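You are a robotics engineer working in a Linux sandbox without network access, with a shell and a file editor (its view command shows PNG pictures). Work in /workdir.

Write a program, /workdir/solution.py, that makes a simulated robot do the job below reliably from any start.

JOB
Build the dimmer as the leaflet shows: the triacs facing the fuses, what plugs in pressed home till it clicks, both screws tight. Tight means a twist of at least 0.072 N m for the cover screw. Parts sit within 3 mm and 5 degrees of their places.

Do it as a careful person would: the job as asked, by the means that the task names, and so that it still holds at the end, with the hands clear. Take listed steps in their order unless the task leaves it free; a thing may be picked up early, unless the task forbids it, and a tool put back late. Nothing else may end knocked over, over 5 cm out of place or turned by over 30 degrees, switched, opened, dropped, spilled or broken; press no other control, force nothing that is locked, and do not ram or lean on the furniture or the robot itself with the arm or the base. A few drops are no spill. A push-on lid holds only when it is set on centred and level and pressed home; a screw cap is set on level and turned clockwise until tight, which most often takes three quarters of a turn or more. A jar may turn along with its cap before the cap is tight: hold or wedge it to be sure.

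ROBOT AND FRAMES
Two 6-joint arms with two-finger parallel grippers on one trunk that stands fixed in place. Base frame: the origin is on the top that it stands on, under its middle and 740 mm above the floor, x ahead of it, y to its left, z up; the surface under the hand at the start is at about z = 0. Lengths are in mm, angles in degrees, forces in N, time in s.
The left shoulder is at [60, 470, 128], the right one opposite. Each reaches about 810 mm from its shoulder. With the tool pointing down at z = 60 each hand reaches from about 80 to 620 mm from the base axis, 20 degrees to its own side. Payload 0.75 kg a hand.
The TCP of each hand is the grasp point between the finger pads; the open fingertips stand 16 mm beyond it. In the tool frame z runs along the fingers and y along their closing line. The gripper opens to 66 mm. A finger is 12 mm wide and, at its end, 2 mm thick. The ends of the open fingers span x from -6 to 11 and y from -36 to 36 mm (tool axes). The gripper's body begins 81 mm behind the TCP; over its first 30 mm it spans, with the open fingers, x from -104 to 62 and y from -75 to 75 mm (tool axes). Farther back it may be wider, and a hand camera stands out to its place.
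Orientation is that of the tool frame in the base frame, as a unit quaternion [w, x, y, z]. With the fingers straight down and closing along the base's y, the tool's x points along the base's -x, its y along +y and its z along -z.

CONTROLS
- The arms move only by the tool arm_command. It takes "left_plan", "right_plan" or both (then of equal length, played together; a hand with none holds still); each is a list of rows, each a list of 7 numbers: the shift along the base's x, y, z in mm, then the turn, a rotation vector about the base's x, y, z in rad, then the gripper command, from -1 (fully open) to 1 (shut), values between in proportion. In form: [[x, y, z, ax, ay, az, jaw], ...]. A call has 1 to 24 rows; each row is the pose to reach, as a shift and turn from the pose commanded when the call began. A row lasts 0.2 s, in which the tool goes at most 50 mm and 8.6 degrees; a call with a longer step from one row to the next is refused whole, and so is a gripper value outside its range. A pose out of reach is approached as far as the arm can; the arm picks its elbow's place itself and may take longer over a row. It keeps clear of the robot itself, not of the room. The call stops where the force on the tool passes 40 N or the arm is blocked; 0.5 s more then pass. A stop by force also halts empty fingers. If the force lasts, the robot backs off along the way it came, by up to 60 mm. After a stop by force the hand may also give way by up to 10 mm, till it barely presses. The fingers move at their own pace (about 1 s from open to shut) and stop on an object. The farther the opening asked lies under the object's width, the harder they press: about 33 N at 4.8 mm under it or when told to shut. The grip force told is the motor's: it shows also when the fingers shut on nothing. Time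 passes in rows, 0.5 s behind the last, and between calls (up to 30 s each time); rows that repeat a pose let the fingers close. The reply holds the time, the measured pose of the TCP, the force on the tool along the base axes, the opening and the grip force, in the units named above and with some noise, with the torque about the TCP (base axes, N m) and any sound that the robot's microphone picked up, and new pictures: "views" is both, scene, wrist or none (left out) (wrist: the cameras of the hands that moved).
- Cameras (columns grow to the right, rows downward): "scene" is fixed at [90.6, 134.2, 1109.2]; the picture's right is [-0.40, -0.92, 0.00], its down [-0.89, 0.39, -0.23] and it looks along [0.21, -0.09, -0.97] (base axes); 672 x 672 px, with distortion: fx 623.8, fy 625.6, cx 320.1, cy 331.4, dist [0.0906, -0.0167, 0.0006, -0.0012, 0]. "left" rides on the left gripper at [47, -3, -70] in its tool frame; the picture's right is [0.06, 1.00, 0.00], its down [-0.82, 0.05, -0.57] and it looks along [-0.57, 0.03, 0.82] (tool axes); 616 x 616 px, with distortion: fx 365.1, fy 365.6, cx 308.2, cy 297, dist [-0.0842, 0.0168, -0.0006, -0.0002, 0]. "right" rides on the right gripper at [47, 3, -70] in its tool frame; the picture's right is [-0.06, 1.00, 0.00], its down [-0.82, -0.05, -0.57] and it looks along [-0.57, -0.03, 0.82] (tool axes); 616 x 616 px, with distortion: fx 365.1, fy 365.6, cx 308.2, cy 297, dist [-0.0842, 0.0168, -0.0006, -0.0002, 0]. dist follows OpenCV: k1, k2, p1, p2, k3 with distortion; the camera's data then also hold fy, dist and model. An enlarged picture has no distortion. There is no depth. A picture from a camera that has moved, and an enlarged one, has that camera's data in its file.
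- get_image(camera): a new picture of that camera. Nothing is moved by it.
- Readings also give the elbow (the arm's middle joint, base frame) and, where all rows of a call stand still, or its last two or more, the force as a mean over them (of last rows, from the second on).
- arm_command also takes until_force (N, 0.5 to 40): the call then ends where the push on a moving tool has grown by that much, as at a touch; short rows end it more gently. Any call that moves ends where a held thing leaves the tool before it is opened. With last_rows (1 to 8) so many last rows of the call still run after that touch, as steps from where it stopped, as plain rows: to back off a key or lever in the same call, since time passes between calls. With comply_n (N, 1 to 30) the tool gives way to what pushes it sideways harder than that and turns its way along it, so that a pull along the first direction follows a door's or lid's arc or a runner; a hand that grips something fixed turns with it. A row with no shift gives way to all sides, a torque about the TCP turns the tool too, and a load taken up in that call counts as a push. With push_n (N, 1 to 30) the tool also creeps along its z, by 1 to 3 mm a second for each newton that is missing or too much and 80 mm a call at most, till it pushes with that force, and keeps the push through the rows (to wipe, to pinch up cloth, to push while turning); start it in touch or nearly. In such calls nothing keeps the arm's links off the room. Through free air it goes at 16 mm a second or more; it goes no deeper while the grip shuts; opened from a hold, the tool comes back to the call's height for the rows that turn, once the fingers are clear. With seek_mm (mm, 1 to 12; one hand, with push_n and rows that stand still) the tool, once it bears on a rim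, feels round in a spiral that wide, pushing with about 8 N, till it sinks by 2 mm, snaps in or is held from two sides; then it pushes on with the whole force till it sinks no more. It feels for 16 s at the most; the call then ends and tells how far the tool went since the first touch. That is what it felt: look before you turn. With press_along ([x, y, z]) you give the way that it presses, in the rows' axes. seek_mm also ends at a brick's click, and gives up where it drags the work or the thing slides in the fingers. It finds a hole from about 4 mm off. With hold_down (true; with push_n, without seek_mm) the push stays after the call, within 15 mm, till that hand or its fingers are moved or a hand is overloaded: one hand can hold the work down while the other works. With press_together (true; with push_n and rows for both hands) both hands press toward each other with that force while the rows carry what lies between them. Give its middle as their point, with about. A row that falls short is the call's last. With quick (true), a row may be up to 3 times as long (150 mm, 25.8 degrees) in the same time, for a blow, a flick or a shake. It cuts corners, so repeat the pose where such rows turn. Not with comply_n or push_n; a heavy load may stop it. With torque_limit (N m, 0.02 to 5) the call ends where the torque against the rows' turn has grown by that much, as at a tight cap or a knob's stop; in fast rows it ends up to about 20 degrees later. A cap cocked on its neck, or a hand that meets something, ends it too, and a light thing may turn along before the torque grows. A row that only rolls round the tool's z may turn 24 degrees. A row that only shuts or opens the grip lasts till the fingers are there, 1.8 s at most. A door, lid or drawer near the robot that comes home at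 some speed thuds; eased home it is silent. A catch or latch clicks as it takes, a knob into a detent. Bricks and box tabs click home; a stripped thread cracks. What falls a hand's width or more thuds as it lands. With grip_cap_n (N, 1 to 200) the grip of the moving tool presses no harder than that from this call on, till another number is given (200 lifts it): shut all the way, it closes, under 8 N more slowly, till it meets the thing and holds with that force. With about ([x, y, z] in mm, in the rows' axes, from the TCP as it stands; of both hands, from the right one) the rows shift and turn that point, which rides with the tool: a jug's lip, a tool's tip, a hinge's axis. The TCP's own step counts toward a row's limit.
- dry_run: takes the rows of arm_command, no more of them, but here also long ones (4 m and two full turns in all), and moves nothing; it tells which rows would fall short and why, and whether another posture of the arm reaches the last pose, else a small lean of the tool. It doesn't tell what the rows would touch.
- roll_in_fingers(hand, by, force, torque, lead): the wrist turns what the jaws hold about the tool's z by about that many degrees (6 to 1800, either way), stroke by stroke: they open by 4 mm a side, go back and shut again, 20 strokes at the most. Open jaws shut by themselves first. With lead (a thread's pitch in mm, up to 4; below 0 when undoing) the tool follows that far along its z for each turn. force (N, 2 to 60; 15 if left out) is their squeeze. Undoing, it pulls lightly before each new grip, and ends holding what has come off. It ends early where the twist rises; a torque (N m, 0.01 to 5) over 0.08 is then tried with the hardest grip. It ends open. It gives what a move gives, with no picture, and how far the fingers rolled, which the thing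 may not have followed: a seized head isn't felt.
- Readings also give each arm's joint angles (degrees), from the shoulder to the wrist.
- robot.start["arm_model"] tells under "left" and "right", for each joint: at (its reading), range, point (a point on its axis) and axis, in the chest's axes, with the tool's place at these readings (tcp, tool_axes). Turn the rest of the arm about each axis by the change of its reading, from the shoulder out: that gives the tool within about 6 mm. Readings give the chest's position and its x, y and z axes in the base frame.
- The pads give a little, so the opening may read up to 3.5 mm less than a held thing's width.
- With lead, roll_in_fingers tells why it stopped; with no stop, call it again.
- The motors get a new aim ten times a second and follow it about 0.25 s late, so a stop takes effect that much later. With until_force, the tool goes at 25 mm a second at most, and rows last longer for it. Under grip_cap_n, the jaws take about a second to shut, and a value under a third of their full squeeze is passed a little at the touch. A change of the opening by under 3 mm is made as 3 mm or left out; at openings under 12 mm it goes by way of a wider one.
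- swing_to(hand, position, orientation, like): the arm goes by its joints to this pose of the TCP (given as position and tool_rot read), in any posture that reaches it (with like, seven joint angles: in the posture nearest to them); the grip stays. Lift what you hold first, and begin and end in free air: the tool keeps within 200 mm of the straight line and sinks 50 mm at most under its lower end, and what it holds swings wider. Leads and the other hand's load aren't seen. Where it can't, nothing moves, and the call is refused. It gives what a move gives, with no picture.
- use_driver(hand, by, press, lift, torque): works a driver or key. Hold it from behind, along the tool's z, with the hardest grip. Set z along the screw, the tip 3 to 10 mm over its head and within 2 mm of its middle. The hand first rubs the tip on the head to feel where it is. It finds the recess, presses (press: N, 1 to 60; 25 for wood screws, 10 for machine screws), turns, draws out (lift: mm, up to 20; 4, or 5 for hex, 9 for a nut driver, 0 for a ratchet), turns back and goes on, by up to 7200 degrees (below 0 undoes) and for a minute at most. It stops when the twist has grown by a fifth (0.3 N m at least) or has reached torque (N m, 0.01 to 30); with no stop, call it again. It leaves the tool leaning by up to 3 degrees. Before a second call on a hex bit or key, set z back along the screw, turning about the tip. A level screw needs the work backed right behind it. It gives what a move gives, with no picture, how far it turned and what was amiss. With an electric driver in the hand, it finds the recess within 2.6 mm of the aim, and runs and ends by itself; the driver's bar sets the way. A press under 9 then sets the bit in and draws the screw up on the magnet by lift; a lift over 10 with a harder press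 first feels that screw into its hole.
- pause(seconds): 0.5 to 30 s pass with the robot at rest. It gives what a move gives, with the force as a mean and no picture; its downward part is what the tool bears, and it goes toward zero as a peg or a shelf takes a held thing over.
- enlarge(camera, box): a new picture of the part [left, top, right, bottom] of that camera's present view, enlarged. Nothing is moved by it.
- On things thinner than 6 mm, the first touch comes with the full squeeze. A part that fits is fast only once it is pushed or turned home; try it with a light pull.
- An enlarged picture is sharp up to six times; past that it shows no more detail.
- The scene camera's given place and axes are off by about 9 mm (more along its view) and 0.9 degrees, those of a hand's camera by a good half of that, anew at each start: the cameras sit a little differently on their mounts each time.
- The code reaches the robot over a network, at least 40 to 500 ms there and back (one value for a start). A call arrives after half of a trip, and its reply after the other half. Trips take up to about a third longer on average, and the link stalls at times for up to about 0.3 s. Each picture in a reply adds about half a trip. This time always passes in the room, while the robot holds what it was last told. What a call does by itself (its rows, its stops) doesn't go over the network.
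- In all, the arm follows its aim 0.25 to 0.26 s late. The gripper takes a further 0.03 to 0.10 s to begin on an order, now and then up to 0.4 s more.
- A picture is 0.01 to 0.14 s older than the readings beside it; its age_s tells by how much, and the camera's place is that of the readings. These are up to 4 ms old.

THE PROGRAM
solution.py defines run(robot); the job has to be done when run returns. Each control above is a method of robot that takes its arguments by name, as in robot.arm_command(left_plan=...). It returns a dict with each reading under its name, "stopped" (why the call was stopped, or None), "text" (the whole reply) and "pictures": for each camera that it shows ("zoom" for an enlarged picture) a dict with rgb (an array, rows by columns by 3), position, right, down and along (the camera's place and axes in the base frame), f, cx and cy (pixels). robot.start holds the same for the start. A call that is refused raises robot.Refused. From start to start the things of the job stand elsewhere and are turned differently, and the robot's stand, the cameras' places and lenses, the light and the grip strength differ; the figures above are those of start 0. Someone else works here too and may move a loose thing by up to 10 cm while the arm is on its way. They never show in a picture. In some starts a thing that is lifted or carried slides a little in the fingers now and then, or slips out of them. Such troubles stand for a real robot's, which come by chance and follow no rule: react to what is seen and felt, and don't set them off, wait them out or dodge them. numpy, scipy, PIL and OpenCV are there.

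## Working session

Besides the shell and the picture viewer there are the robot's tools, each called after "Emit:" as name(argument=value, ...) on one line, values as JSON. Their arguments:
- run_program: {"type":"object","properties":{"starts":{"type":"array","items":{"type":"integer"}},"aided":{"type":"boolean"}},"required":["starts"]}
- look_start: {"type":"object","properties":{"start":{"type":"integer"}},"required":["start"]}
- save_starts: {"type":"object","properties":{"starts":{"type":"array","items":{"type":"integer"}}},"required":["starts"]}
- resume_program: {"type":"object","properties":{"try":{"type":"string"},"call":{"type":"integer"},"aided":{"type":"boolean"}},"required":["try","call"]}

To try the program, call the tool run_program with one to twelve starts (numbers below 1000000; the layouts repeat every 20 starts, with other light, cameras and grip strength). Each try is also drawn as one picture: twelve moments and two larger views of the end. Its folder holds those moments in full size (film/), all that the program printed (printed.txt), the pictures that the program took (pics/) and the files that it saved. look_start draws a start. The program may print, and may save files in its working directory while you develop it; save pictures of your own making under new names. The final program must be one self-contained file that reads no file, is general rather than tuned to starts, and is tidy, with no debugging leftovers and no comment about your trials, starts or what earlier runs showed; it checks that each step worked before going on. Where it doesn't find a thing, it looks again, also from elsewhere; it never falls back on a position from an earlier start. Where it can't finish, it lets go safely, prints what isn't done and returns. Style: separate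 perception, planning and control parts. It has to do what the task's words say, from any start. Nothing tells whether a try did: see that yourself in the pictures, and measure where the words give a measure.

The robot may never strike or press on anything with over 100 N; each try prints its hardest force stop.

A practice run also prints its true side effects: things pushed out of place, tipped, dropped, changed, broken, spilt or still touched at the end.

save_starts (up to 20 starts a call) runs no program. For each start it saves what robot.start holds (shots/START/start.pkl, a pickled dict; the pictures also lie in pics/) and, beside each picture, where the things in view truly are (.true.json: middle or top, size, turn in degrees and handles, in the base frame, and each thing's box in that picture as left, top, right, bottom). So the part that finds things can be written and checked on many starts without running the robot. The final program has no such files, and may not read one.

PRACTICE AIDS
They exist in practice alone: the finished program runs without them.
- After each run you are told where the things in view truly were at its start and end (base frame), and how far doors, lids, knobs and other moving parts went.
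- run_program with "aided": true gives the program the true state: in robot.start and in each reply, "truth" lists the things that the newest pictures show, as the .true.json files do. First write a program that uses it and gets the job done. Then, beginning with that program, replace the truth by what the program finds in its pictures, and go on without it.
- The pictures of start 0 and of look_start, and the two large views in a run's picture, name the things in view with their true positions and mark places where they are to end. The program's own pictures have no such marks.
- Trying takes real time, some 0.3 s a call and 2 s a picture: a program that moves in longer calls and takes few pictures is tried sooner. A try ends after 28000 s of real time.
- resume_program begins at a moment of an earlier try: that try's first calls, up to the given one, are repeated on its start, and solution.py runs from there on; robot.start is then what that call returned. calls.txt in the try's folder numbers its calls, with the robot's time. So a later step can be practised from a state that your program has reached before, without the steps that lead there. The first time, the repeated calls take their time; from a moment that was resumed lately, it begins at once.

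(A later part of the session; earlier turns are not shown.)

```bash
cd /workdir && ls && cat build py && wc -l src/*.py
```

```text
all_src.py
bak
build
exp
mosaic.py
pics
py
runs
shots
solution.py
src
start0
#!/bin/bash
# ./build [experiment files...]  -> solution.py
cd /workdir; cat src/[a-z]_*.py "$@" > solution.py; python3 -m pyflakes solution.py 2>/dev/null; python3 -c "import ast;ast.parse(open('/workdir/solution.py').read())"
#!/bin/bash
cd /workdir; PYTHONPATH=$PYTHONPATH:/workdir/exp exec python3 "$@"
  117 src/a_geometry.py
  114 src/b_solids.py
  151 src/c_models.py
   51 src/d_kinematics.py
  218 src/e_fitting.py
  157 src/f_finding.py
   54 src/g_calibration.py
    0 src/h_world.py
  140 src/j_arm.py
 1002 total
```

```bash
cd /workdir && cat src/a_geometry.py src/b_solids.py src/c_models.py
```

```text
import copy
import itertools
import math

import cv2
import numpy as np
from scipy.optimize import least_squares
from scipy.spatial import ConvexHull
from scipy.spatial.transform import Rotation


# ======================================================================================
# Geometry: poses are 4x4 matrices, lengths mm, angles degrees unless named otherwise
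# ======================================================================================

UP = np.array([0.0, 0.0, 1.0])


def shift(x=0.0, y=0.0, z=0.0):
    pose = np.eye(4)
    pose[:3, 3] = x, y, z
    return pose


def _turn(i, j, degrees):
    pose = np.eye(4)
    c, s = math.cos(math.radians(degrees)), math.sin(math.radians(degrees))
    pose[i, i], pose[i, j], pose[j, i], pose[j, j] = c, -s, s, c
    return pose


def rot_x(degrees):
    return _turn(1, 2, degrees)


def rot_y(degrees):
    return _turn(2, 0, degrees)


def rot_z(degrees):
    return _turn(0, 1, degrees)


def frame(rotation, position):
    pose = np.eye(4)
    pose[:3, :3], pose[:3, 3] = rotation, position
    return pose


def inverse(pose):
    return frame(pose[:3, :3].T, -pose[:3, :3].T @ pose[:3, 3])


def apply(pose, points):
    return np.asarray(points, float) @ pose[:3, :3].T + pose[:3, 3]


def from_twist(twist):
    """Pose from a shift (mm) and a rotation vector (rad)."""
    return frame(cv2.Rodrigues(np.array(twist[3:], float))[0], twist[:3])


def to_twist(pose):
    return np.r_[pose[:3, 3], Rotation.from_matrix(pose[:3, :3]).as_rotvec()]


def moved(pose, offset):
    """The pose shifted along the axes of its parent frame."""
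    return shift(*offset) @ pose


def turned(pose, rotation, pivot):
    """The pose turned about a point, both given in its parent frame."""
    return shift(*pivot) @ rotation @ shift(*-np.asarray(pivot, float)) @ pose


def blend(a, b, share):
    turn = Rotation.from_matrix(b[:3, :3] @ a[:3, :3].T).as_rotvec()
    return frame(cv2.Rodrigues(turn * share)[0] @ a[:3, :3], a[:3, 3] + share * (b[:3, 3] - a[:3, 3]))


def gap(a, b):
    """Distance and angle between two poses."""
    twist = to_twist(inverse(a) @ b)
    return norm(twist[:3]), math.degrees(norm(twist[3:]))


def norm(vector):
    return float(np.linalg.norm(vector))


def unit(vector):
    return np.asarray(vector, float) / (norm(vector) + 1e-12)


def angle_between(a, b):
    return math.degrees(math.acos(np.clip(unit(a) @ unit(b), -1.0, 1.0)))


def heading(vector):
    return math.degrees(math.atan2(vector[1], vector[0]))


def wrap(degrees):
    return (degrees + 180.0) % 360.0 - 180.0


def aligning(a, b):
    """The smallest rotation that takes direction a to direction b."""
    axis = unit(np.cross(unit(a), unit(b)))
    return from_twist(np.r_[0, 0, 0, axis * math.radians(angle_between(a, b))])


def spread(mm, degrees):
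    """Standard deviations of a pose as a twist; each argument is one number or three."""
    return np.r_[np.ones(3) * mm, np.radians(np.ones(3) * degrees)]


# ======================================================================================
# Shapes: every thing is a union of coloured convex solids
# ======================================================================================

class Solid:
    """A convex solid with its face planes and edges.

    `fit` says whether its edges are exact enough to measure a pose by, `solid` whether it is an obstacle,
    `shiny` whether it mirrors its surroundings, so that its brightness can't be foreseen.
    """

    def __init__(self, points, colour=(0, 0, 0), fit=True, solid=True, shiny=False):
        self.points = np.asarray(points, float)
        self.colour, self.fit, self.solid, self.shiny = np.array(colour, float), fit, solid, shiny
        hull = ConvexHull(self.points)
        _, first = np.unique(np.round(hull.equations, 5) + 0.0, axis=0, return_index=True)
        self.planes = hull.equations[first]
        self.centre = (self.points.min(0) + self.points.max(0)) / 2
        self.radius = np.linalg.norm(self.points - self.centre, axis=1).max()
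        edges = []
        for i, others in enumerate(hull.neighbors):
            for k, j in enumerate(others):
                a, b = hull.equations[i, :3], hull.equations[j, :3]
                if i < j and a @ b < 1 - 1e-7:
                    p, q = self.points[np.delete(hull.simplices[i], k)]
                    edges.append(np.r_[p, q, a, b, a @ b < 0.82])
        self.edges = np.array(edges)

    def placed(self, pose):
        return Solid(apply(pose, self.points), self.colour, self.fit, self.solid, self.shiny)

    def skin(self, spacing):
        """Points about evenly spread over the surface, its corners and edges included."""
        points = []
        for a, b, c in self.points[ConvexHull(self.points).simplices]:
            n = math.ceil(max(norm(b - a), norm(c - a), norm(c - b)) / spacing)
            i, j = np.triu_indices(n + 1)
            points.append(a + (b - a) * (i / n)[:, None] + (c - a) * ((n - j) / n)[:, None])
        points = np.vstack([self.points, *points])
        _, first = np.unique(np.floor(points / (0.8 * spacing)), axis=0, return_index=True)
        return points[np.union1d(first, np.arange(len(self.points)))]


def slab(levels, colour, x=0.0, y=0.0, **options):
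    """A solid of rectangular section; each level is (z, length along x, width along y)."""
    return Solid([(x + i * a / 2, y + j * b / 2, z) for z, a, b in levels for i in (-1, 1) for j in (-1, 1)],
                 colour, **options)


def box(length, width, bottom, top, colour, x=0.0, y=0.0, **options):
    return slab([(bottom, length, width), (top, length, width)], colour, x, y, **options)


def lathe(levels, colour, x=0.0, y=0.0, sides=24, **options):
    """A solid of revolution about z; each level is (z, radius)."""
    turns = np.arange(sides) * 2 * math.pi / sides
    return Solid([(x + r * math.cos(t), y + r * math.sin(t), z) for z, r in levels for t in turns],
                 colour, **options)


def rod(radius, bottom, top, colour, x=0.0, y=0.0, **options):
    return lathe([(bottom, radius), (top, radius)], colour, x, y, **options)


def stripe(a, b, width, z, colour):
    """A printed line from a to b on a level face."""
    a, b = np.array(a, float), np.array(b, float)
    side = unit([a[1] - b[1], b[0] - a[0]]) * width / 2
    return Solid([(*(p + s * side), z + h) for p in (a, b) for s in (-1, 1) for h in (-0.02, 0.02)],
                 colour, solid=False)


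def socket(length, width, bottom, height, colour, x, y):
    """Four walls with flared lips round an opening."""
    profile = [(0, 0), (1.9, 0), (1.9, height), (1.6, height), (0, height - 2)]
    walls = []
    for s in (-1, 1):
        walls.append([(x + e * (length / 2 + 1.9), y + s * (width / 2 + u), bottom + h)
                      for u, h in profile for e in (-1, 1)])
        walls.append([(x + s * (length / 2 + u), y + e * (width / 2 + 1.9), bottom + h)
                      for u, h in profile for e in (-1, 1)])
    return [Solid(wall, colour) for wall in walls]


def cast(origin, rays, scene):
    """Depth, colour, shine and owner (index into the scene, -1 for none) of what each unit ray meets first.

    The scene is a list of (solids, pose).
    """
    depth = np.full(len(rays), np.inf)
    colour = np.tile(np.array(TABLE, float), (len(rays), 1))
    shiny, owner = np.zeros(len(rays), bool), np.full(len(rays), -1)
    for index, (solids, pose) in enumerate(scene):
        start, ways = apply(inverse(pose), origin), rays @ pose[:3, :3]
        for solid in solids:
            to_centre = solid.centre - start
            along = ways @ to_centre
            near = np.flatnonzero(to_centre @ to_centre - along ** 2 < solid.radius ** 2)
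            if not len(near):
                continue
            height = solid.planes[:, :3] @ start + solid.planes[:, 3]
            slope = ways[near] @ solid.planes[:, :3].T
            slope[np.abs(slope) < 1e-9] = 1e-9
            reach = -height / slope
            entries = np.where(slope < 0, reach, -np.inf)
            face = entries.argmax(1)
            enter = entries.max(1)
            hit = (enter < np.where(slope > 0, reach, np.inf).min(1)) & (enter > 0) & (enter < depth[near])
            rise = solid.planes[face[hit], :3] @ pose[2, :3]
            depth[near[hit]], shiny[near[hit]], owner[near[hit]] = enter[hit], solid.shiny, index
            colour[near[hit]] = solid.colour * (0.62 + 0.38 * np.clip(rise, -0.4, 1.0))[:, None]
    return depth, colour, shiny, owner

# ======================================================================================
# The dimmer: its parts, and where the leaflet puts them (x right, y back, z up as assembled)
# ======================================================================================

TABLE, BLACK, GREY, STEEL = (122, 143, 157), (30, 30, 32), (128, 126, 128), (160, 158, 156)
WHITE, IVORY, BEIGE, CARD = (205, 202, 196), (185, 175, 150), (185, 178, 155), (176, 132, 84)
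RED, ORANGE, COPPER, BRASS = (165, 48, 42), (205, 112, 45), (160, 84, 36), (200, 155, 55)
YELLOW, GREEN, PCB, TRACE, BLUE = (185, 155, 45), (60, 130, 72), (48, 96, 58), (66, 135, 80), (45, 85, 155)

PLATE_TOP = 7.5
BOARD_BOTTOM = PLATE_TOP + 8.0
BOARD_THICKNESS = 1.6
COVER_HEIGHT = 55.0
CHAMFER = 1.0
SIDES = (-1, 1)


class Kind:
    """A sort of thing.

    keys: colours that give it away in a picture, each with the point about which that colour shows.
    ups: the directions of its own frame that can point up when it rests, the usual one first.
    turns: how many turns about its z leave it looking the same (0: any); flips: whether it has no top end.
    pinch: the point to take it by; spans: its width there along each own axis that the fingers may close along.
    """

    def __init__(self, name, solids, keys=(), ups=((0, 0, 1),), turns=1, flips=False, pinch=(0, 0, 0), spans=None):
        self.name, self.solids, self.keys, self.turns, self.flips = name, solids, keys, turns, flips
        self.pinch, self.spans = np.array(pinch, float), spans
        self.corners = np.vstack([solid.points for solid in solids])
        self.corners = self.corners[ConvexHull(self.corners).vertices]
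        self.radius = np.linalg.norm(self.corners, axis=1).max()
        self.patch = 0.3 * float(np.median(np.ptp(self.corners, axis=0))) + 0.2 * self.radius
        self.rests = [self.resting(rot_x(180) if up[2] == -1 else aligning(up, UP)) for up in ups]
        count = turns or 48
        self.symmetries = [rot_z(360 * k / count) @ rot_x(flip) for k in range(count) for flip in (0, 180)[:1 + flips]]
        self.skin = np.vstack([solid.skin(max(3.0, self.radius / 16)) for solid in solids if solid.solid])

    def resting(self, pose, level=0.0):
        """The pose lowered or raised until the thing stands on the level."""
        return moved(pose, (level - apply(pose, self.corners)[:, 2].min()) * UP)


def base_shape():
    solids = [box(196, 172, PLATE_TOP - 3, PLATE_TOP, GREY, 0, -14), box(190, 166, 0, PLATE_TOP - 3, BLACK, 0, -14, fit=False)]
    for s in SIDES:
        solids += [box(170, 3, PLATE_TOP - 1, PLATE_TOP + 7, GREY, 0, s * 67.5, fit=False),
                   box(3, 120, PLATE_TOP - 1, PLATE_TOP + 7, GREY, s * 93.5, 0, fit=False),
                   lathe([(PLATE_TOP, 4.5), (PLATE_TOP + 50.5, 4.5), (PLATE_TOP + 52, 3.3)], BRASS, s * 80),
                   rod(6.8, PLATE_TOP - 1, BOARD_BOTTOM, BRASS, s * 80),
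                   *socket(30.8, 14.7, PLATE_TOP, 6.5, GREEN, s * 47, -86.6)]
    return solids + [rod(4, PLATE_TOP - 1, BOARD_BOTTOM, BRASS, x, y) for x in (-60, 0, 60) for y in (-55, 0, 55)]


def board_shape():
    top = BOARD_THICKNESS
    solids = [box(178, 126, 0, top, PCB), box(30, 26.5, 1, 27.2, BLUE, 0, 3), *socket(28.7, 20.6, top, 5, BLACK, 0, 46),
              *socket(26.7, 11.6, top, 4, BLACK, 0, -28), *socket(26.7, 11.6, top, 4, BLACK, 0, -50)]
    for s in SIDES:
        x = s * 47
        solids += [*socket(26.6, 18.6, top, 5.3, IVORY, x, 46),
                   lathe([(1, 4.5), (14.7, 4.5), (17.7, 3)], IVORY, x, 12),
                   box(13.6, 13.6, 1, 14.2, (45, 85, 65), x, -50), rod(4, 1, 21, STEEL, x, -50), rod(3, 1, 62, STEEL, x, -50),
                   rod(6, top - 0.02, top + 0.02, TABLE, s * 80, solid=False)]
        for a, b in (((26, -12), (26, 4)), ((69, 20), (69, 33)), ((76, -58), (76, -30)),
                     ((18, 46), (30, 46)), ((18, -50), (36, -50))):
            solids.append(stripe((s * a[0], a[1]), (s * b[0], b[1]), 2.7, top, TRACE))
        for end in SIDES:
            solids += [box(6, 16, 1, 15, STEEL, x + end * 14.5, -20, fit=False),
                       box(1.5, 8, 1, 13, STEEL, x + end * 20.6, -20, fit=False)]
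    return solids


def cover_shape():
    top = COVER_HEIGHT
    solids = [box(196, 144, 0, top, BEIGE), box(78.5, 12, 71.5, 81, BLACK)]
    for s in SIDES:
        solids += [box(8.5, 12, top - 1, 72, BLACK, s * 35), rod(2.6, top - 0.02, top + 0.02, BLACK, s * 80, solid=False),
                   rod(4.3, top - 0.02, top + 0.02, BLACK, s * 47, -50, solid=False)]
        solids += [stripe((s * 25.2, y), (s * 68.8, y), 2.3, top, BLACK) for y in 20.2 + 5.5 * np.arange(5)]
        for angle in range(-45, 226, 27):
            a, b = apply(shift(s * 47, -50) @ rot_z(angle), [(14.5, 0, 0), (18.5, 0, 0)])[:, :2]
            solids.append(stripe(a, b, 0.9, top, BLACK))
    return solids


def plug(length, width, height, colour, top=None):
    """A block about its middle, chamfered at the foot."""
    foot = -height / 2
    return slab([(foot, length - 2 * CHAMFER, width - 2 * CHAMFER), (foot + CHAMFER, length, width),
                 (-foot if top is None else top, length, width)], colour)


def triac_shape():
    fins = [box(1.5, 12, -9, 17, BLACK, x, 3) for x in np.linspace(-12.25, 12.25, 7)]
    stubs = [box(1.5, 4, -9, 17, BLACK, s * x, -7) for s in SIDES for x in (8.2, 12.25)]
    return [plug(26, 18, 34, RED, -9), box(26, 2.4, -9, 17, BLACK, 0, -4), *fins, *stubs]


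def terminal_shape():
    windows = [box(4.8, 0.4, -0.2, 4.6, BLACK, x, -7, solid=False) for x in (-9, 0, 9)]
    return [plug(30, 14, 21, GREEN), *windows]


def holder_shape():
    posts = [box(3, 6, 1, 9.3, CARD, s * 22 + e * 7.5, y) for s in SIDES for e in SIDES for y in (-11.8, 11.8)]
    return [box(74, 30, 0, 5.8, CARD), *posts]


FACES = ((0, 1, 0), (0, -1, 0), (0, 0, 1), (1, 0, 0), (-1, 0, 0), (0, 0, -1))

BASE = Kind("base", base_shape(), [(GREY, (0, -14, PLATE_TOP))])
BOARD = Kind("board", board_shape(), [(PCB, (0, 0, 1))], pinch=(0, 3, 15), spans=(30, 26.5, None))
COVER = Kind("cover", cover_shape(), [(BEIGE, (0, 0, 45))], pinch=(0, 0, 73), spans=(None, 12, None))
HOLDER = Kind("fuse holder", holder_shape(), [(CARD, (0, 0, 6))], turns=2, pinch=(0, 0, 3), spans=(None, 30, None))
FUSE = Kind("fuse", [rod(4.8, -10, 10, WHITE), *(rod(5, *sorted((s * 10, s * 19)), STEEL, shiny=True) for s in SIDES)],
            [(WHITE, (0, 0, 0))], [(1, 0, 0)], 0, True, spans=(9.6, 9.6, None))
CHOKE = Kind("choke", [lathe([(-6.5, 10.6), (-4.8, 12.3), (4.8, 12.3), (6.5, 10.6)], COPPER)],
             [(COPPER, (0, 0, 0))], [(0, 0, 1), (1, 0, 0)], 0, True, spans=(25.4, 25.4, None))
CAPACITOR = Kind("capacitor", [plug(26, 11, 20, YELLOW)],
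                 [(YELLOW, (0, 0, 0))], [FACES[k] for k in (0, 2, 3, 5)], 2, pinch=(0, 0, 2), spans=(26, 11, None))
RELAY = Kind("relay", [plug(28, 20, 28, ORANGE)],
             [(ORANGE, (0, 0, 0))], [FACES[k] for k in (0, 2, 3, 5)], 2, pinch=(0, 0, 2), spans=(28, 20, None))
TRIAC = Kind("triac", triac_shape(), [(RED, (0, 0, -13))], FACES, pinch=(0, 0, 2), spans=(26, 18, None))
TERMINAL = Kind("terminal block", terminal_shape(),
                [(GREEN, (0, 0, 0))], [FACES[k] for k in (1, 0, 2, 3, 4, 5)], pinch=(0, 0, 3.5), spans=(30, 14, None))
SCREW = Kind("screw", [lathe([(0, 4.5), (2.7, 4.5), (4, 3)], STEEL, shiny=True),
                       lathe([(-12, 1.6), (-11, 2.2), (0, 2.2)], STEEL, shiny=True)],
             [(STEEL, (0, 0, -2))], [(0.978, 0, 0.208), (0, 0, -1)], 0, pinch=(0, 0, 1.4), spans=(9, 9, None))
KNOB = Kind("knob", [lathe([(-9, 12.2), (8, 12.2), (8.8, 11.2)], BLACK), rod(9.2, 8.7, 8.9, ORANGE, solid=False)],
            [(ORANGE, (0, 0, 9)), (BLACK, (0, 0, 0))], [(0, 0, 1), (1, 0, 0), (0, 0, -1)], 0, spans=(24.6, 24.6, None))


def finger_shape(opening):
    """Both fingers in the tool's frame: the wedges and the heels behind them."""
    solids = []
    for s in SIDES:
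        wedge = [(x, y, 16) for x in (-1.4, 8.6) for y in (0, 1.5)] + [(x, y, -36) for x in (-19.8, 19.3) for y in (5.1, 24.2)]
        heel = [(x, y, z) for z, xs in ((-33, (-19, 19)), (-42, (-27, 27)), (-65, (-22, 22))) for x in xs for y in (5, 25)]
        for points, exact in ((wedge, True), (heel, False)):
            solids.append(Solid([(x, s * (opening / 2 + y), z) for x, y, z in points], (38, 38, 38), fit=exact))
    return solids


def hand_shape():
    """The gripper behind its fingers: rail, motor and wrist, hand camera, and the bracket opposite it."""
    bracket = [(-25, -108), (-50, -103), (-88, -88), (-104, -96), (-104, -118), (-70, -135), (-25, -128)]
    return [box(48, 150, -92, -65, BLACK), box(56, 64, -225, -92, BLACK), box(42, 16, -88, -68, BLACK, 42),
            Solid([(x, y, z) for x, z in bracket for y in (-24, 24)])]
```

```bash
cd /workdir && cat src/d_kinematics.py src/e_fitting.py
```

```text
# ======================================================================================
# Kinematics of one arm (waist, shoulder, elbow, forearm roll, wrist pitch, wrist roll)
# ======================================================================================

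UPPER_ARM, UPPER_ARM_BEND, FOREARM, HAND_LENGTH = 305.85, 11.227, 300.0, 199.7
SHOULDERS = {"left": np.array([60.0, 470.0, 128.0]), "right": np.array([60.0, -470.0, 128.0])}
LOWEST = np.array([-170.0, -98.0, 24.0, -165.0, 14.0, -168.0])
HIGHEST = np.array([170.0, 67.0, 172.0, 165.0, 120.0, 168.0])
WRIST_TO_TOOL = shift(HAND_LENGTH) @ rot_y(90)


def links(side, joints):
    """Poses of the waist, the elbow, the wrist and the tool."""
    waist = shift(*SHOULDERS[side]) @ rot_z(joints[0])
    elbow = waist @ rot_y(joints[1] + UPPER_ARM_BEND) @ shift(z=UPPER_ARM) @ rot_y(joints[2] - 90 - UPPER_ARM_BEND)
    wrist = elbow @ shift(FOREARM) @ rot_x(joints[3]) @ rot_y(joints[4])
    return waist, elbow, wrist, wrist @ rot_x(joints[5]) @ WRIST_TO_TOOL


def forward(side, joints):
    return links(side, joints)[3]


def backward(side, pose):
    """The elbow-up joint angles that give a tool pose, or None if it is out of reach."""
    x, y, z = pose[:3, 3] - HAND_LENGTH * pose[:3, 2] - SHOULDERS[side]
    out, far = math.hypot(x, y), math.sqrt(x * x + y * y + z * z)
    cosine = (UPPER_ARM ** 2 + far ** 2 - FOREARM ** 2) / (2 * UPPER_ARM * far)
    if abs(cosine) > 1:
        return None
    lean = math.atan2(out, z) - math.acos(cosine)
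    pitch = math.degrees(math.atan2(UPPER_ARM * math.cos(lean) - z, out - UPPER_ARM * math.sin(lean)))
    waist, shoulder = math.degrees(math.atan2(y, x)), math.degrees(lean) - UPPER_ARM_BEND
    m = (rot_z(waist) @ rot_y(pitch))[:3, :3].T @ pose[:3, :3] @ WRIST_TO_TOOL[:3, :3].T
    wrist = math.atan2(m[1, 0], -m[2, 0]), math.acos(max(-1.0, min(1.0, m[0, 0]))), math.atan2(m[0, 1], m[0, 2])
    return np.r_[waist, shoulder, pitch + 90 - shoulder, np.degrees(wrist)]


def allowed(joints):
    return joints is not None and bool(((joints > LOWEST) & (joints < HIGHEST)).all())


def jacobian(side, joints):
    """Shift (mm) and turn (rad) of the tool, in base axes, for one degree of each joint."""
    pose, columns = forward(side, joints), []
    for nudge in np.eye(6) * 0.01:
        other = forward(side, joints + nudge)
        columns.append(np.r_[other[:3, 3] - pose[:3, 3], to_twist(other @ inverse(pose))[3:]] / 0.01)
    return np.array(columns).T



# ======================================================================================
# Perception, part 1: pictures, and the pose of a known shape from its edges
# ======================================================================================

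WARMTH = np.array([1.0, 0.0, -1.0], np.float32)


def tone(rgb):
    """Logarithmic colour, in which a step at an edge depends little on exposure and colour cast."""
    return np.log(np.asarray(rgb, np.float32) + 18.0)


class View:
    """A picture with its lens and the best known pose of its camera (x right, y down, z ahead)."""

    def __init__(self, picture, correction=np.eye(4)):
        self.rgb = np.ascontiguousarray(picture["rgb"])
        self.focal = np.array([picture["f"], picture.get("fy", picture["f"])], float)
        self.centre = np.array([picture["cx"], picture["cy"]], float) - 0.5
        self.dist = np.array(picture.get("dist", np.zeros(5)), float)
        axes = np.array([picture["right"], picture["down"], picture["along"]], float).T
        self.pose = correction @ frame(Rotation.from_matrix(axes).as_matrix(), picture["position"])
        self.size = np.array(self.rgb.shape[1::-1])
        self._tones = {}

    def remade(self, rgb, focal, centre):
        """A view from the same camera with other pixels."""
        view = copy.copy(self)
        view.rgb, view.focal, view.centre, view._tones = rgb, focal, centre, {}
        view.size = np.array(rgb.shape[1::-1])
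        return view

    def around(self, point, radius, detail=6.0):
        """The part of the view within a radius of a point, with at most `detail` pixels to the mm."""
        middle, half = self.project(point), radius * self.scale(point) * 1.3 + 8
        low = np.clip(middle - half, 0, self.size - 8).astype(int)
        high = np.clip(middle + half, low + 8, self.size).astype(int)
        rgb = self.rgb[low[1]:high[1], low[0]:high[0]]
        size = np.maximum(((high - low) * min(1.0, detail / self.scale(point))).round().astype(int), 4)
        shrink = size / (high - low)
        return self.remade(cv2.resize(rgb, size, interpolation=cv2.INTER_AREA), self.focal * shrink,
                           (self.centre - low + 0.5) * shrink - 0.5)

    def tones(self, blur):
        if blur not in self._tones:
            self._tones[blur] = cv2.GaussianBlur(tone(self.rgb), (0, 0), blur)
        return self._tones[blur]

    def project(self, points):
        local = apply(inverse(self.pose), points)
        plane = np.clip(local[..., :2] / np.maximum(local[..., 2:], 1.0), -2.0, 2.0)
        x, y = plane[..., 0], plane[..., 1]
        k1, k2, p1, p2, k3 = self.dist
        r2 = np.minimum(x * x + y * y, 1.6)
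        gain = 1 + r2 * (k1 + r2 * (k2 + r2 * k3))
        bent = np.stack([x * gain + 2 * p1 * x * y + p2 * (r2 + 2 * x * x),
                         y * gain + p1 * (r2 + 2 * y * y) + 2 * p2 * x * y], -1)
        return bent * self.focal + self.centre

    def rays(self, pixels):
        plane = (np.asarray(pixels, float).reshape(-1, 1, 2) - self.centre) / self.focal
        if self.dist.any():
            plane = cv2.undistortPoints(plane, np.eye(3), self.dist)
        rays = np.c_[plane[:, 0], np.ones(len(plane))] @ self.pose[:3, :3].T
        return rays / np.linalg.norm(rays, axis=1, keepdims=True)

    def on_level(self, pixels, z):
        """Where the rays through the pixels meet the level plane at height z."""
        rays = self.rays(pixels)
        return self.pose[:3, 3] + rays * ((z - self.pose[2, 3]) / np.minimum(rays[:, 2:], -1e-3))

    def contains(self, pixels, margin=0.0):
        return ((pixels >= margin) & (pixels <= self.size - 1 - margin)).all(-1)

    def scale(self, point):
        """Pixels per mm at a point."""
        return self.focal[0] / max(apply(inverse(self.pose), point)[2], 10.0)


def sample(image, pixels):
    """Bilinear samples of an image at an array of pixel positions with two leading axes."""
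    pixels = pixels.astype(np.float32)
    return cv2.remap(image, pixels[..., 0], pixels[..., 1], cv2.INTER_LINEAR, borderMode=cv2.BORDER_REPLICATE)


class Outline:
    """Points on the visible edges of a shape, each with the colour step that is expected across it."""

    def __init__(self, view, solids, pose, others=(), spacing=6.0, limit=900):
        edges = np.vstack([solid.edges for solid in solids if solid.fit])
        eye = apply(inverse(pose), view.pose[:3, 3])
        sight = eye - (edges[:, :3] + edges[:, 3:6]) / 2
        front_a, front_b = (edges[:, 6:9] * sight).sum(1) > 0, (edges[:, 9:12] * sight).sum(1) > 0
        edges = edges[(front_a != front_b) | (front_a & (edges[:, 12] > 0))]
        ends = view.project(apply(pose, edges[:, :6].reshape(-1, 2, 3)))
        lengths = np.minimum(np.linalg.norm(ends[:, 1] - ends[:, 0], axis=1), 1500.0)
        totals = np.r_[0.0, np.cumsum(lengths)]
        marks = np.arange(spacing / 2, totals[-1], max(spacing, totals[-1] / (4 * limit)))
        which = np.searchsorted(totals, marks, side="right") - 1
        share = ((marks - totals[which]) / lengths[which])[:, None]
        self.ways = edges[which, 3:6] - edges[which, :3]
        self.points = edges[which, :3] + share * self.ways
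        self.ways /= np.linalg.norm(self.ways, axis=1, keepdims=True)
        self.steps, self.shiny = np.zeros_like(self.points), np.zeros(len(self.points), bool)
        self._keep(view.contains(view.project(apply(pose, self.points)), 4))
        if len(self.points):
            self._expect(view, solids, pose, others)
        if len(self.points) > limit:
            self._keep(np.linspace(0, len(self.points) - 1, limit).astype(int))

    def _keep(self, which):
        self.points, self.ways = self.points[which], self.ways[which]
        self.steps, self.shiny = self.steps[which], self.shiny[which]

    def _expect(self, view, solids, pose, others):
        pixels, normals = self.seen(view, pose)
        rays = view.rays(np.vstack([pixels - 0.7 * normals, pixels + 0.7 * normals]))
        depth, colour, shiny, owner = cast(view.pose[:3, 3], rays, [(solids, pose), *others])
        depth, colour, owner = depth.reshape(2, -1), tone(colour).reshape(2, -1, 3), owner.reshape(2, -1)
        distance = np.linalg.norm(apply(pose, self.points) - view.pose[:3, 3], axis=1)
        slack = 0.6 + 3.0 * distance / view.focal[0]
        visible = ((owner == 0) & (np.abs(depth - distance) < slack)).any(0) & (depth > distance - 2 * slack).all(0)
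        self.steps, shiny = colour[1] - colour[0], shiny.reshape(2, -1)
        self.shiny = shiny.any(0)
        self._keep(visible & np.where(self.shiny, shiny[0] != shiny[1], np.linalg.norm(self.steps, axis=1) > 0.2))

    def seen(self, view, pose):
        """Pixel positions of the points and the edges' normals in the picture."""
        pixels = view.project(apply(pose, self.points))
        along = view.project(apply(pose, self.points + 0.1 * self.ways)) - pixels
        along /= np.linalg.norm(along, axis=1, keepdims=True) + 1e-12
        return pixels, along[:, ::-1] * (-1, 1)

    def agreement(self, changes):
        """How far measured colour changes (points along the last axis but one) go the expected way."""
        size = np.linalg.norm(self.steps, axis=1) + 1e-9
        along, power = (changes * (self.steps / size[:, None])).sum(-1), (changes ** 2).sum(-1)
        across = np.sqrt(np.maximum(power - along ** 2, 0.0))
        warming = (changes @ WARMTH) * np.clip(8 * (self.steps @ WARMTH), -2.0, 2.0)
        return np.where(self.shiny, 0.4 * np.sqrt(power) + warming, (along - 0.5 * across) / np.clip(size, 0.4, 1.0))

    def scores(self, view, poses, width):
        """Rates trial poses by the colour steps found within `width` pixels of the edges."""
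        _, normals = self.seen(view, poses[len(poses) // 2])
        pixels = view.project(np.einsum("kij,nj->kni", poses[:, :3, :3], self.points) + poses[:, None, :3, 3])
        image = view.tones(max(0.7, round(0.6 * width, 1)))
        changes = sample(image, pixels + width * normals) - sample(image, pixels - width * normals)
        return np.clip(self.agreement(changes), 0.0, 0.6).mean(1) / 0.6

    def match(self, view, pose, reach):
        """For each point, the offset along its normal to the likeliest edge, and whether there is one."""
        pixels, normals = self.seen(view, pose)
        offsets = np.arange(-reach - 1.5, reach + 1.51, 0.5)
        image, tangents = view.tones(0.7), normals[:, ::-1] * (1, -1)
        line = pixels + offsets[:, None, None] * normals
        profile = sum(sample(image, line + t * tangents) for t in (-1.2, 0.0, 1.2)) / 3
        strength = self.agreement(profile[4:] - profile[:-4])
        offsets, middle = offsets[3:-3], strength[1:-1]
        peaks = (middle >= strength[:-2]) & (middle > strength[2:]) & (middle > 0.09)
        merit = np.where(peaks, np.minimum(middle, 0.7) * np.exp(-0.5 * (offsets[:, None] / (0.7 * reach)) ** 2), 0.0)
        best, column = merit.argmax(0), np.arange(len(pixels))
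        before, at, after = strength[best, column], middle[best, column], strength[best + 2, column]
        fraction = np.clip(0.5 * (after - before) / np.maximum(2 * at - before - after, 1e-6), -0.5, 0.5)
        return pixels, normals, offsets[best] + 0.5 * fraction, merit.max(0) > 0


class Fit:
    """A measured pose: `quality` is the share of edge points found, `information` its inverse covariance."""

    def __init__(self, pose, quality=0.0, count=0, information=None):
        self.pose, self.quality, self.count, self.information = pose, quality, count, information


def fit_edges(view, solids, pose, sigma, others=(), reach=6.0, prior=None):
    """Refines a pose on the picture's edges; sigma is the spread about the prior, in the parent frame's axes."""
    prior = pose if prior is None else prior
    axes = np.kron(np.eye(2), prior[:3, :3])
    stiffness = axes.T @ np.diag(1 / np.asarray(sigma) ** 2) @ axes
    nudges = [from_twist(row) for row in np.diag([0.01] * 3 + [1e-4] * 3)]
    result = Fit(pose)
    for stage in (reach, max(2.5, reach / 2), 2.0):
        outline = Outline(view, solids, pose, others)
        if len(outline.points) < 8:
            return Fit(pose)
        for _ in range(2):
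            pixels, normals, offsets, found = outline.match(view, pose, stage)
            slopes = np.stack([((view.project(apply(pose @ nudge, outline.points)) - pixels) * normals).sum(1)
                               for nudge in nudges], 1) / ([0.01] * 3 + [1e-4] * 3)
            pull = stiffness @ to_twist(inverse(pose) @ prior)
            trust = min(1.0, 60.0 / max(found.sum(), 1)) / math.hypot(0.5, 0.2 * view.scale(pose[:3, 3])) ** 2
            step = np.zeros(6)
            for width in np.linspace(stage, max(0.6, stage / 4), 6):
                weights = trust * found / (1 + ((offsets - slopes @ step) / width) ** 2) ** 2
                information = slopes.T @ (slopes * weights[:, None])
                step = np.linalg.solve(information + stiffness, slopes.T @ (weights * offsets) + pull)
            pose = pose @ from_twist(step)
            good = found & (np.abs(offsets - slopes @ step) < 1.2)
            result = Fit(pose, good.mean(), int(good.sum()), information)
    return result


def search_edges(view, solids, pose, trials, width, others=()):
    """The best of some trial poses near a pose, judged by the edges that show at that pose."""
    outline = Outline(view, solids, pose, others, limit=300)
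    if len(outline.points) < 8:
        return pose, 0.0
    trials = np.array(trials)
    scores = np.concatenate([outline.scores(view, part, width)
                             for part in np.array_split(trials, 1 + len(trials) // 1500)])
    return trials[scores.argmax()], float(scores.max())


def slides(pose, axes, reach, step):
    """Trial poses on a square grid along two directions."""
    ticks = np.arange(-round(reach / step), round(reach / step) + 1) * step
    return [moved(pose, a * axes[0] + b * axes[1]) for a in ticks for b in ticks]
```

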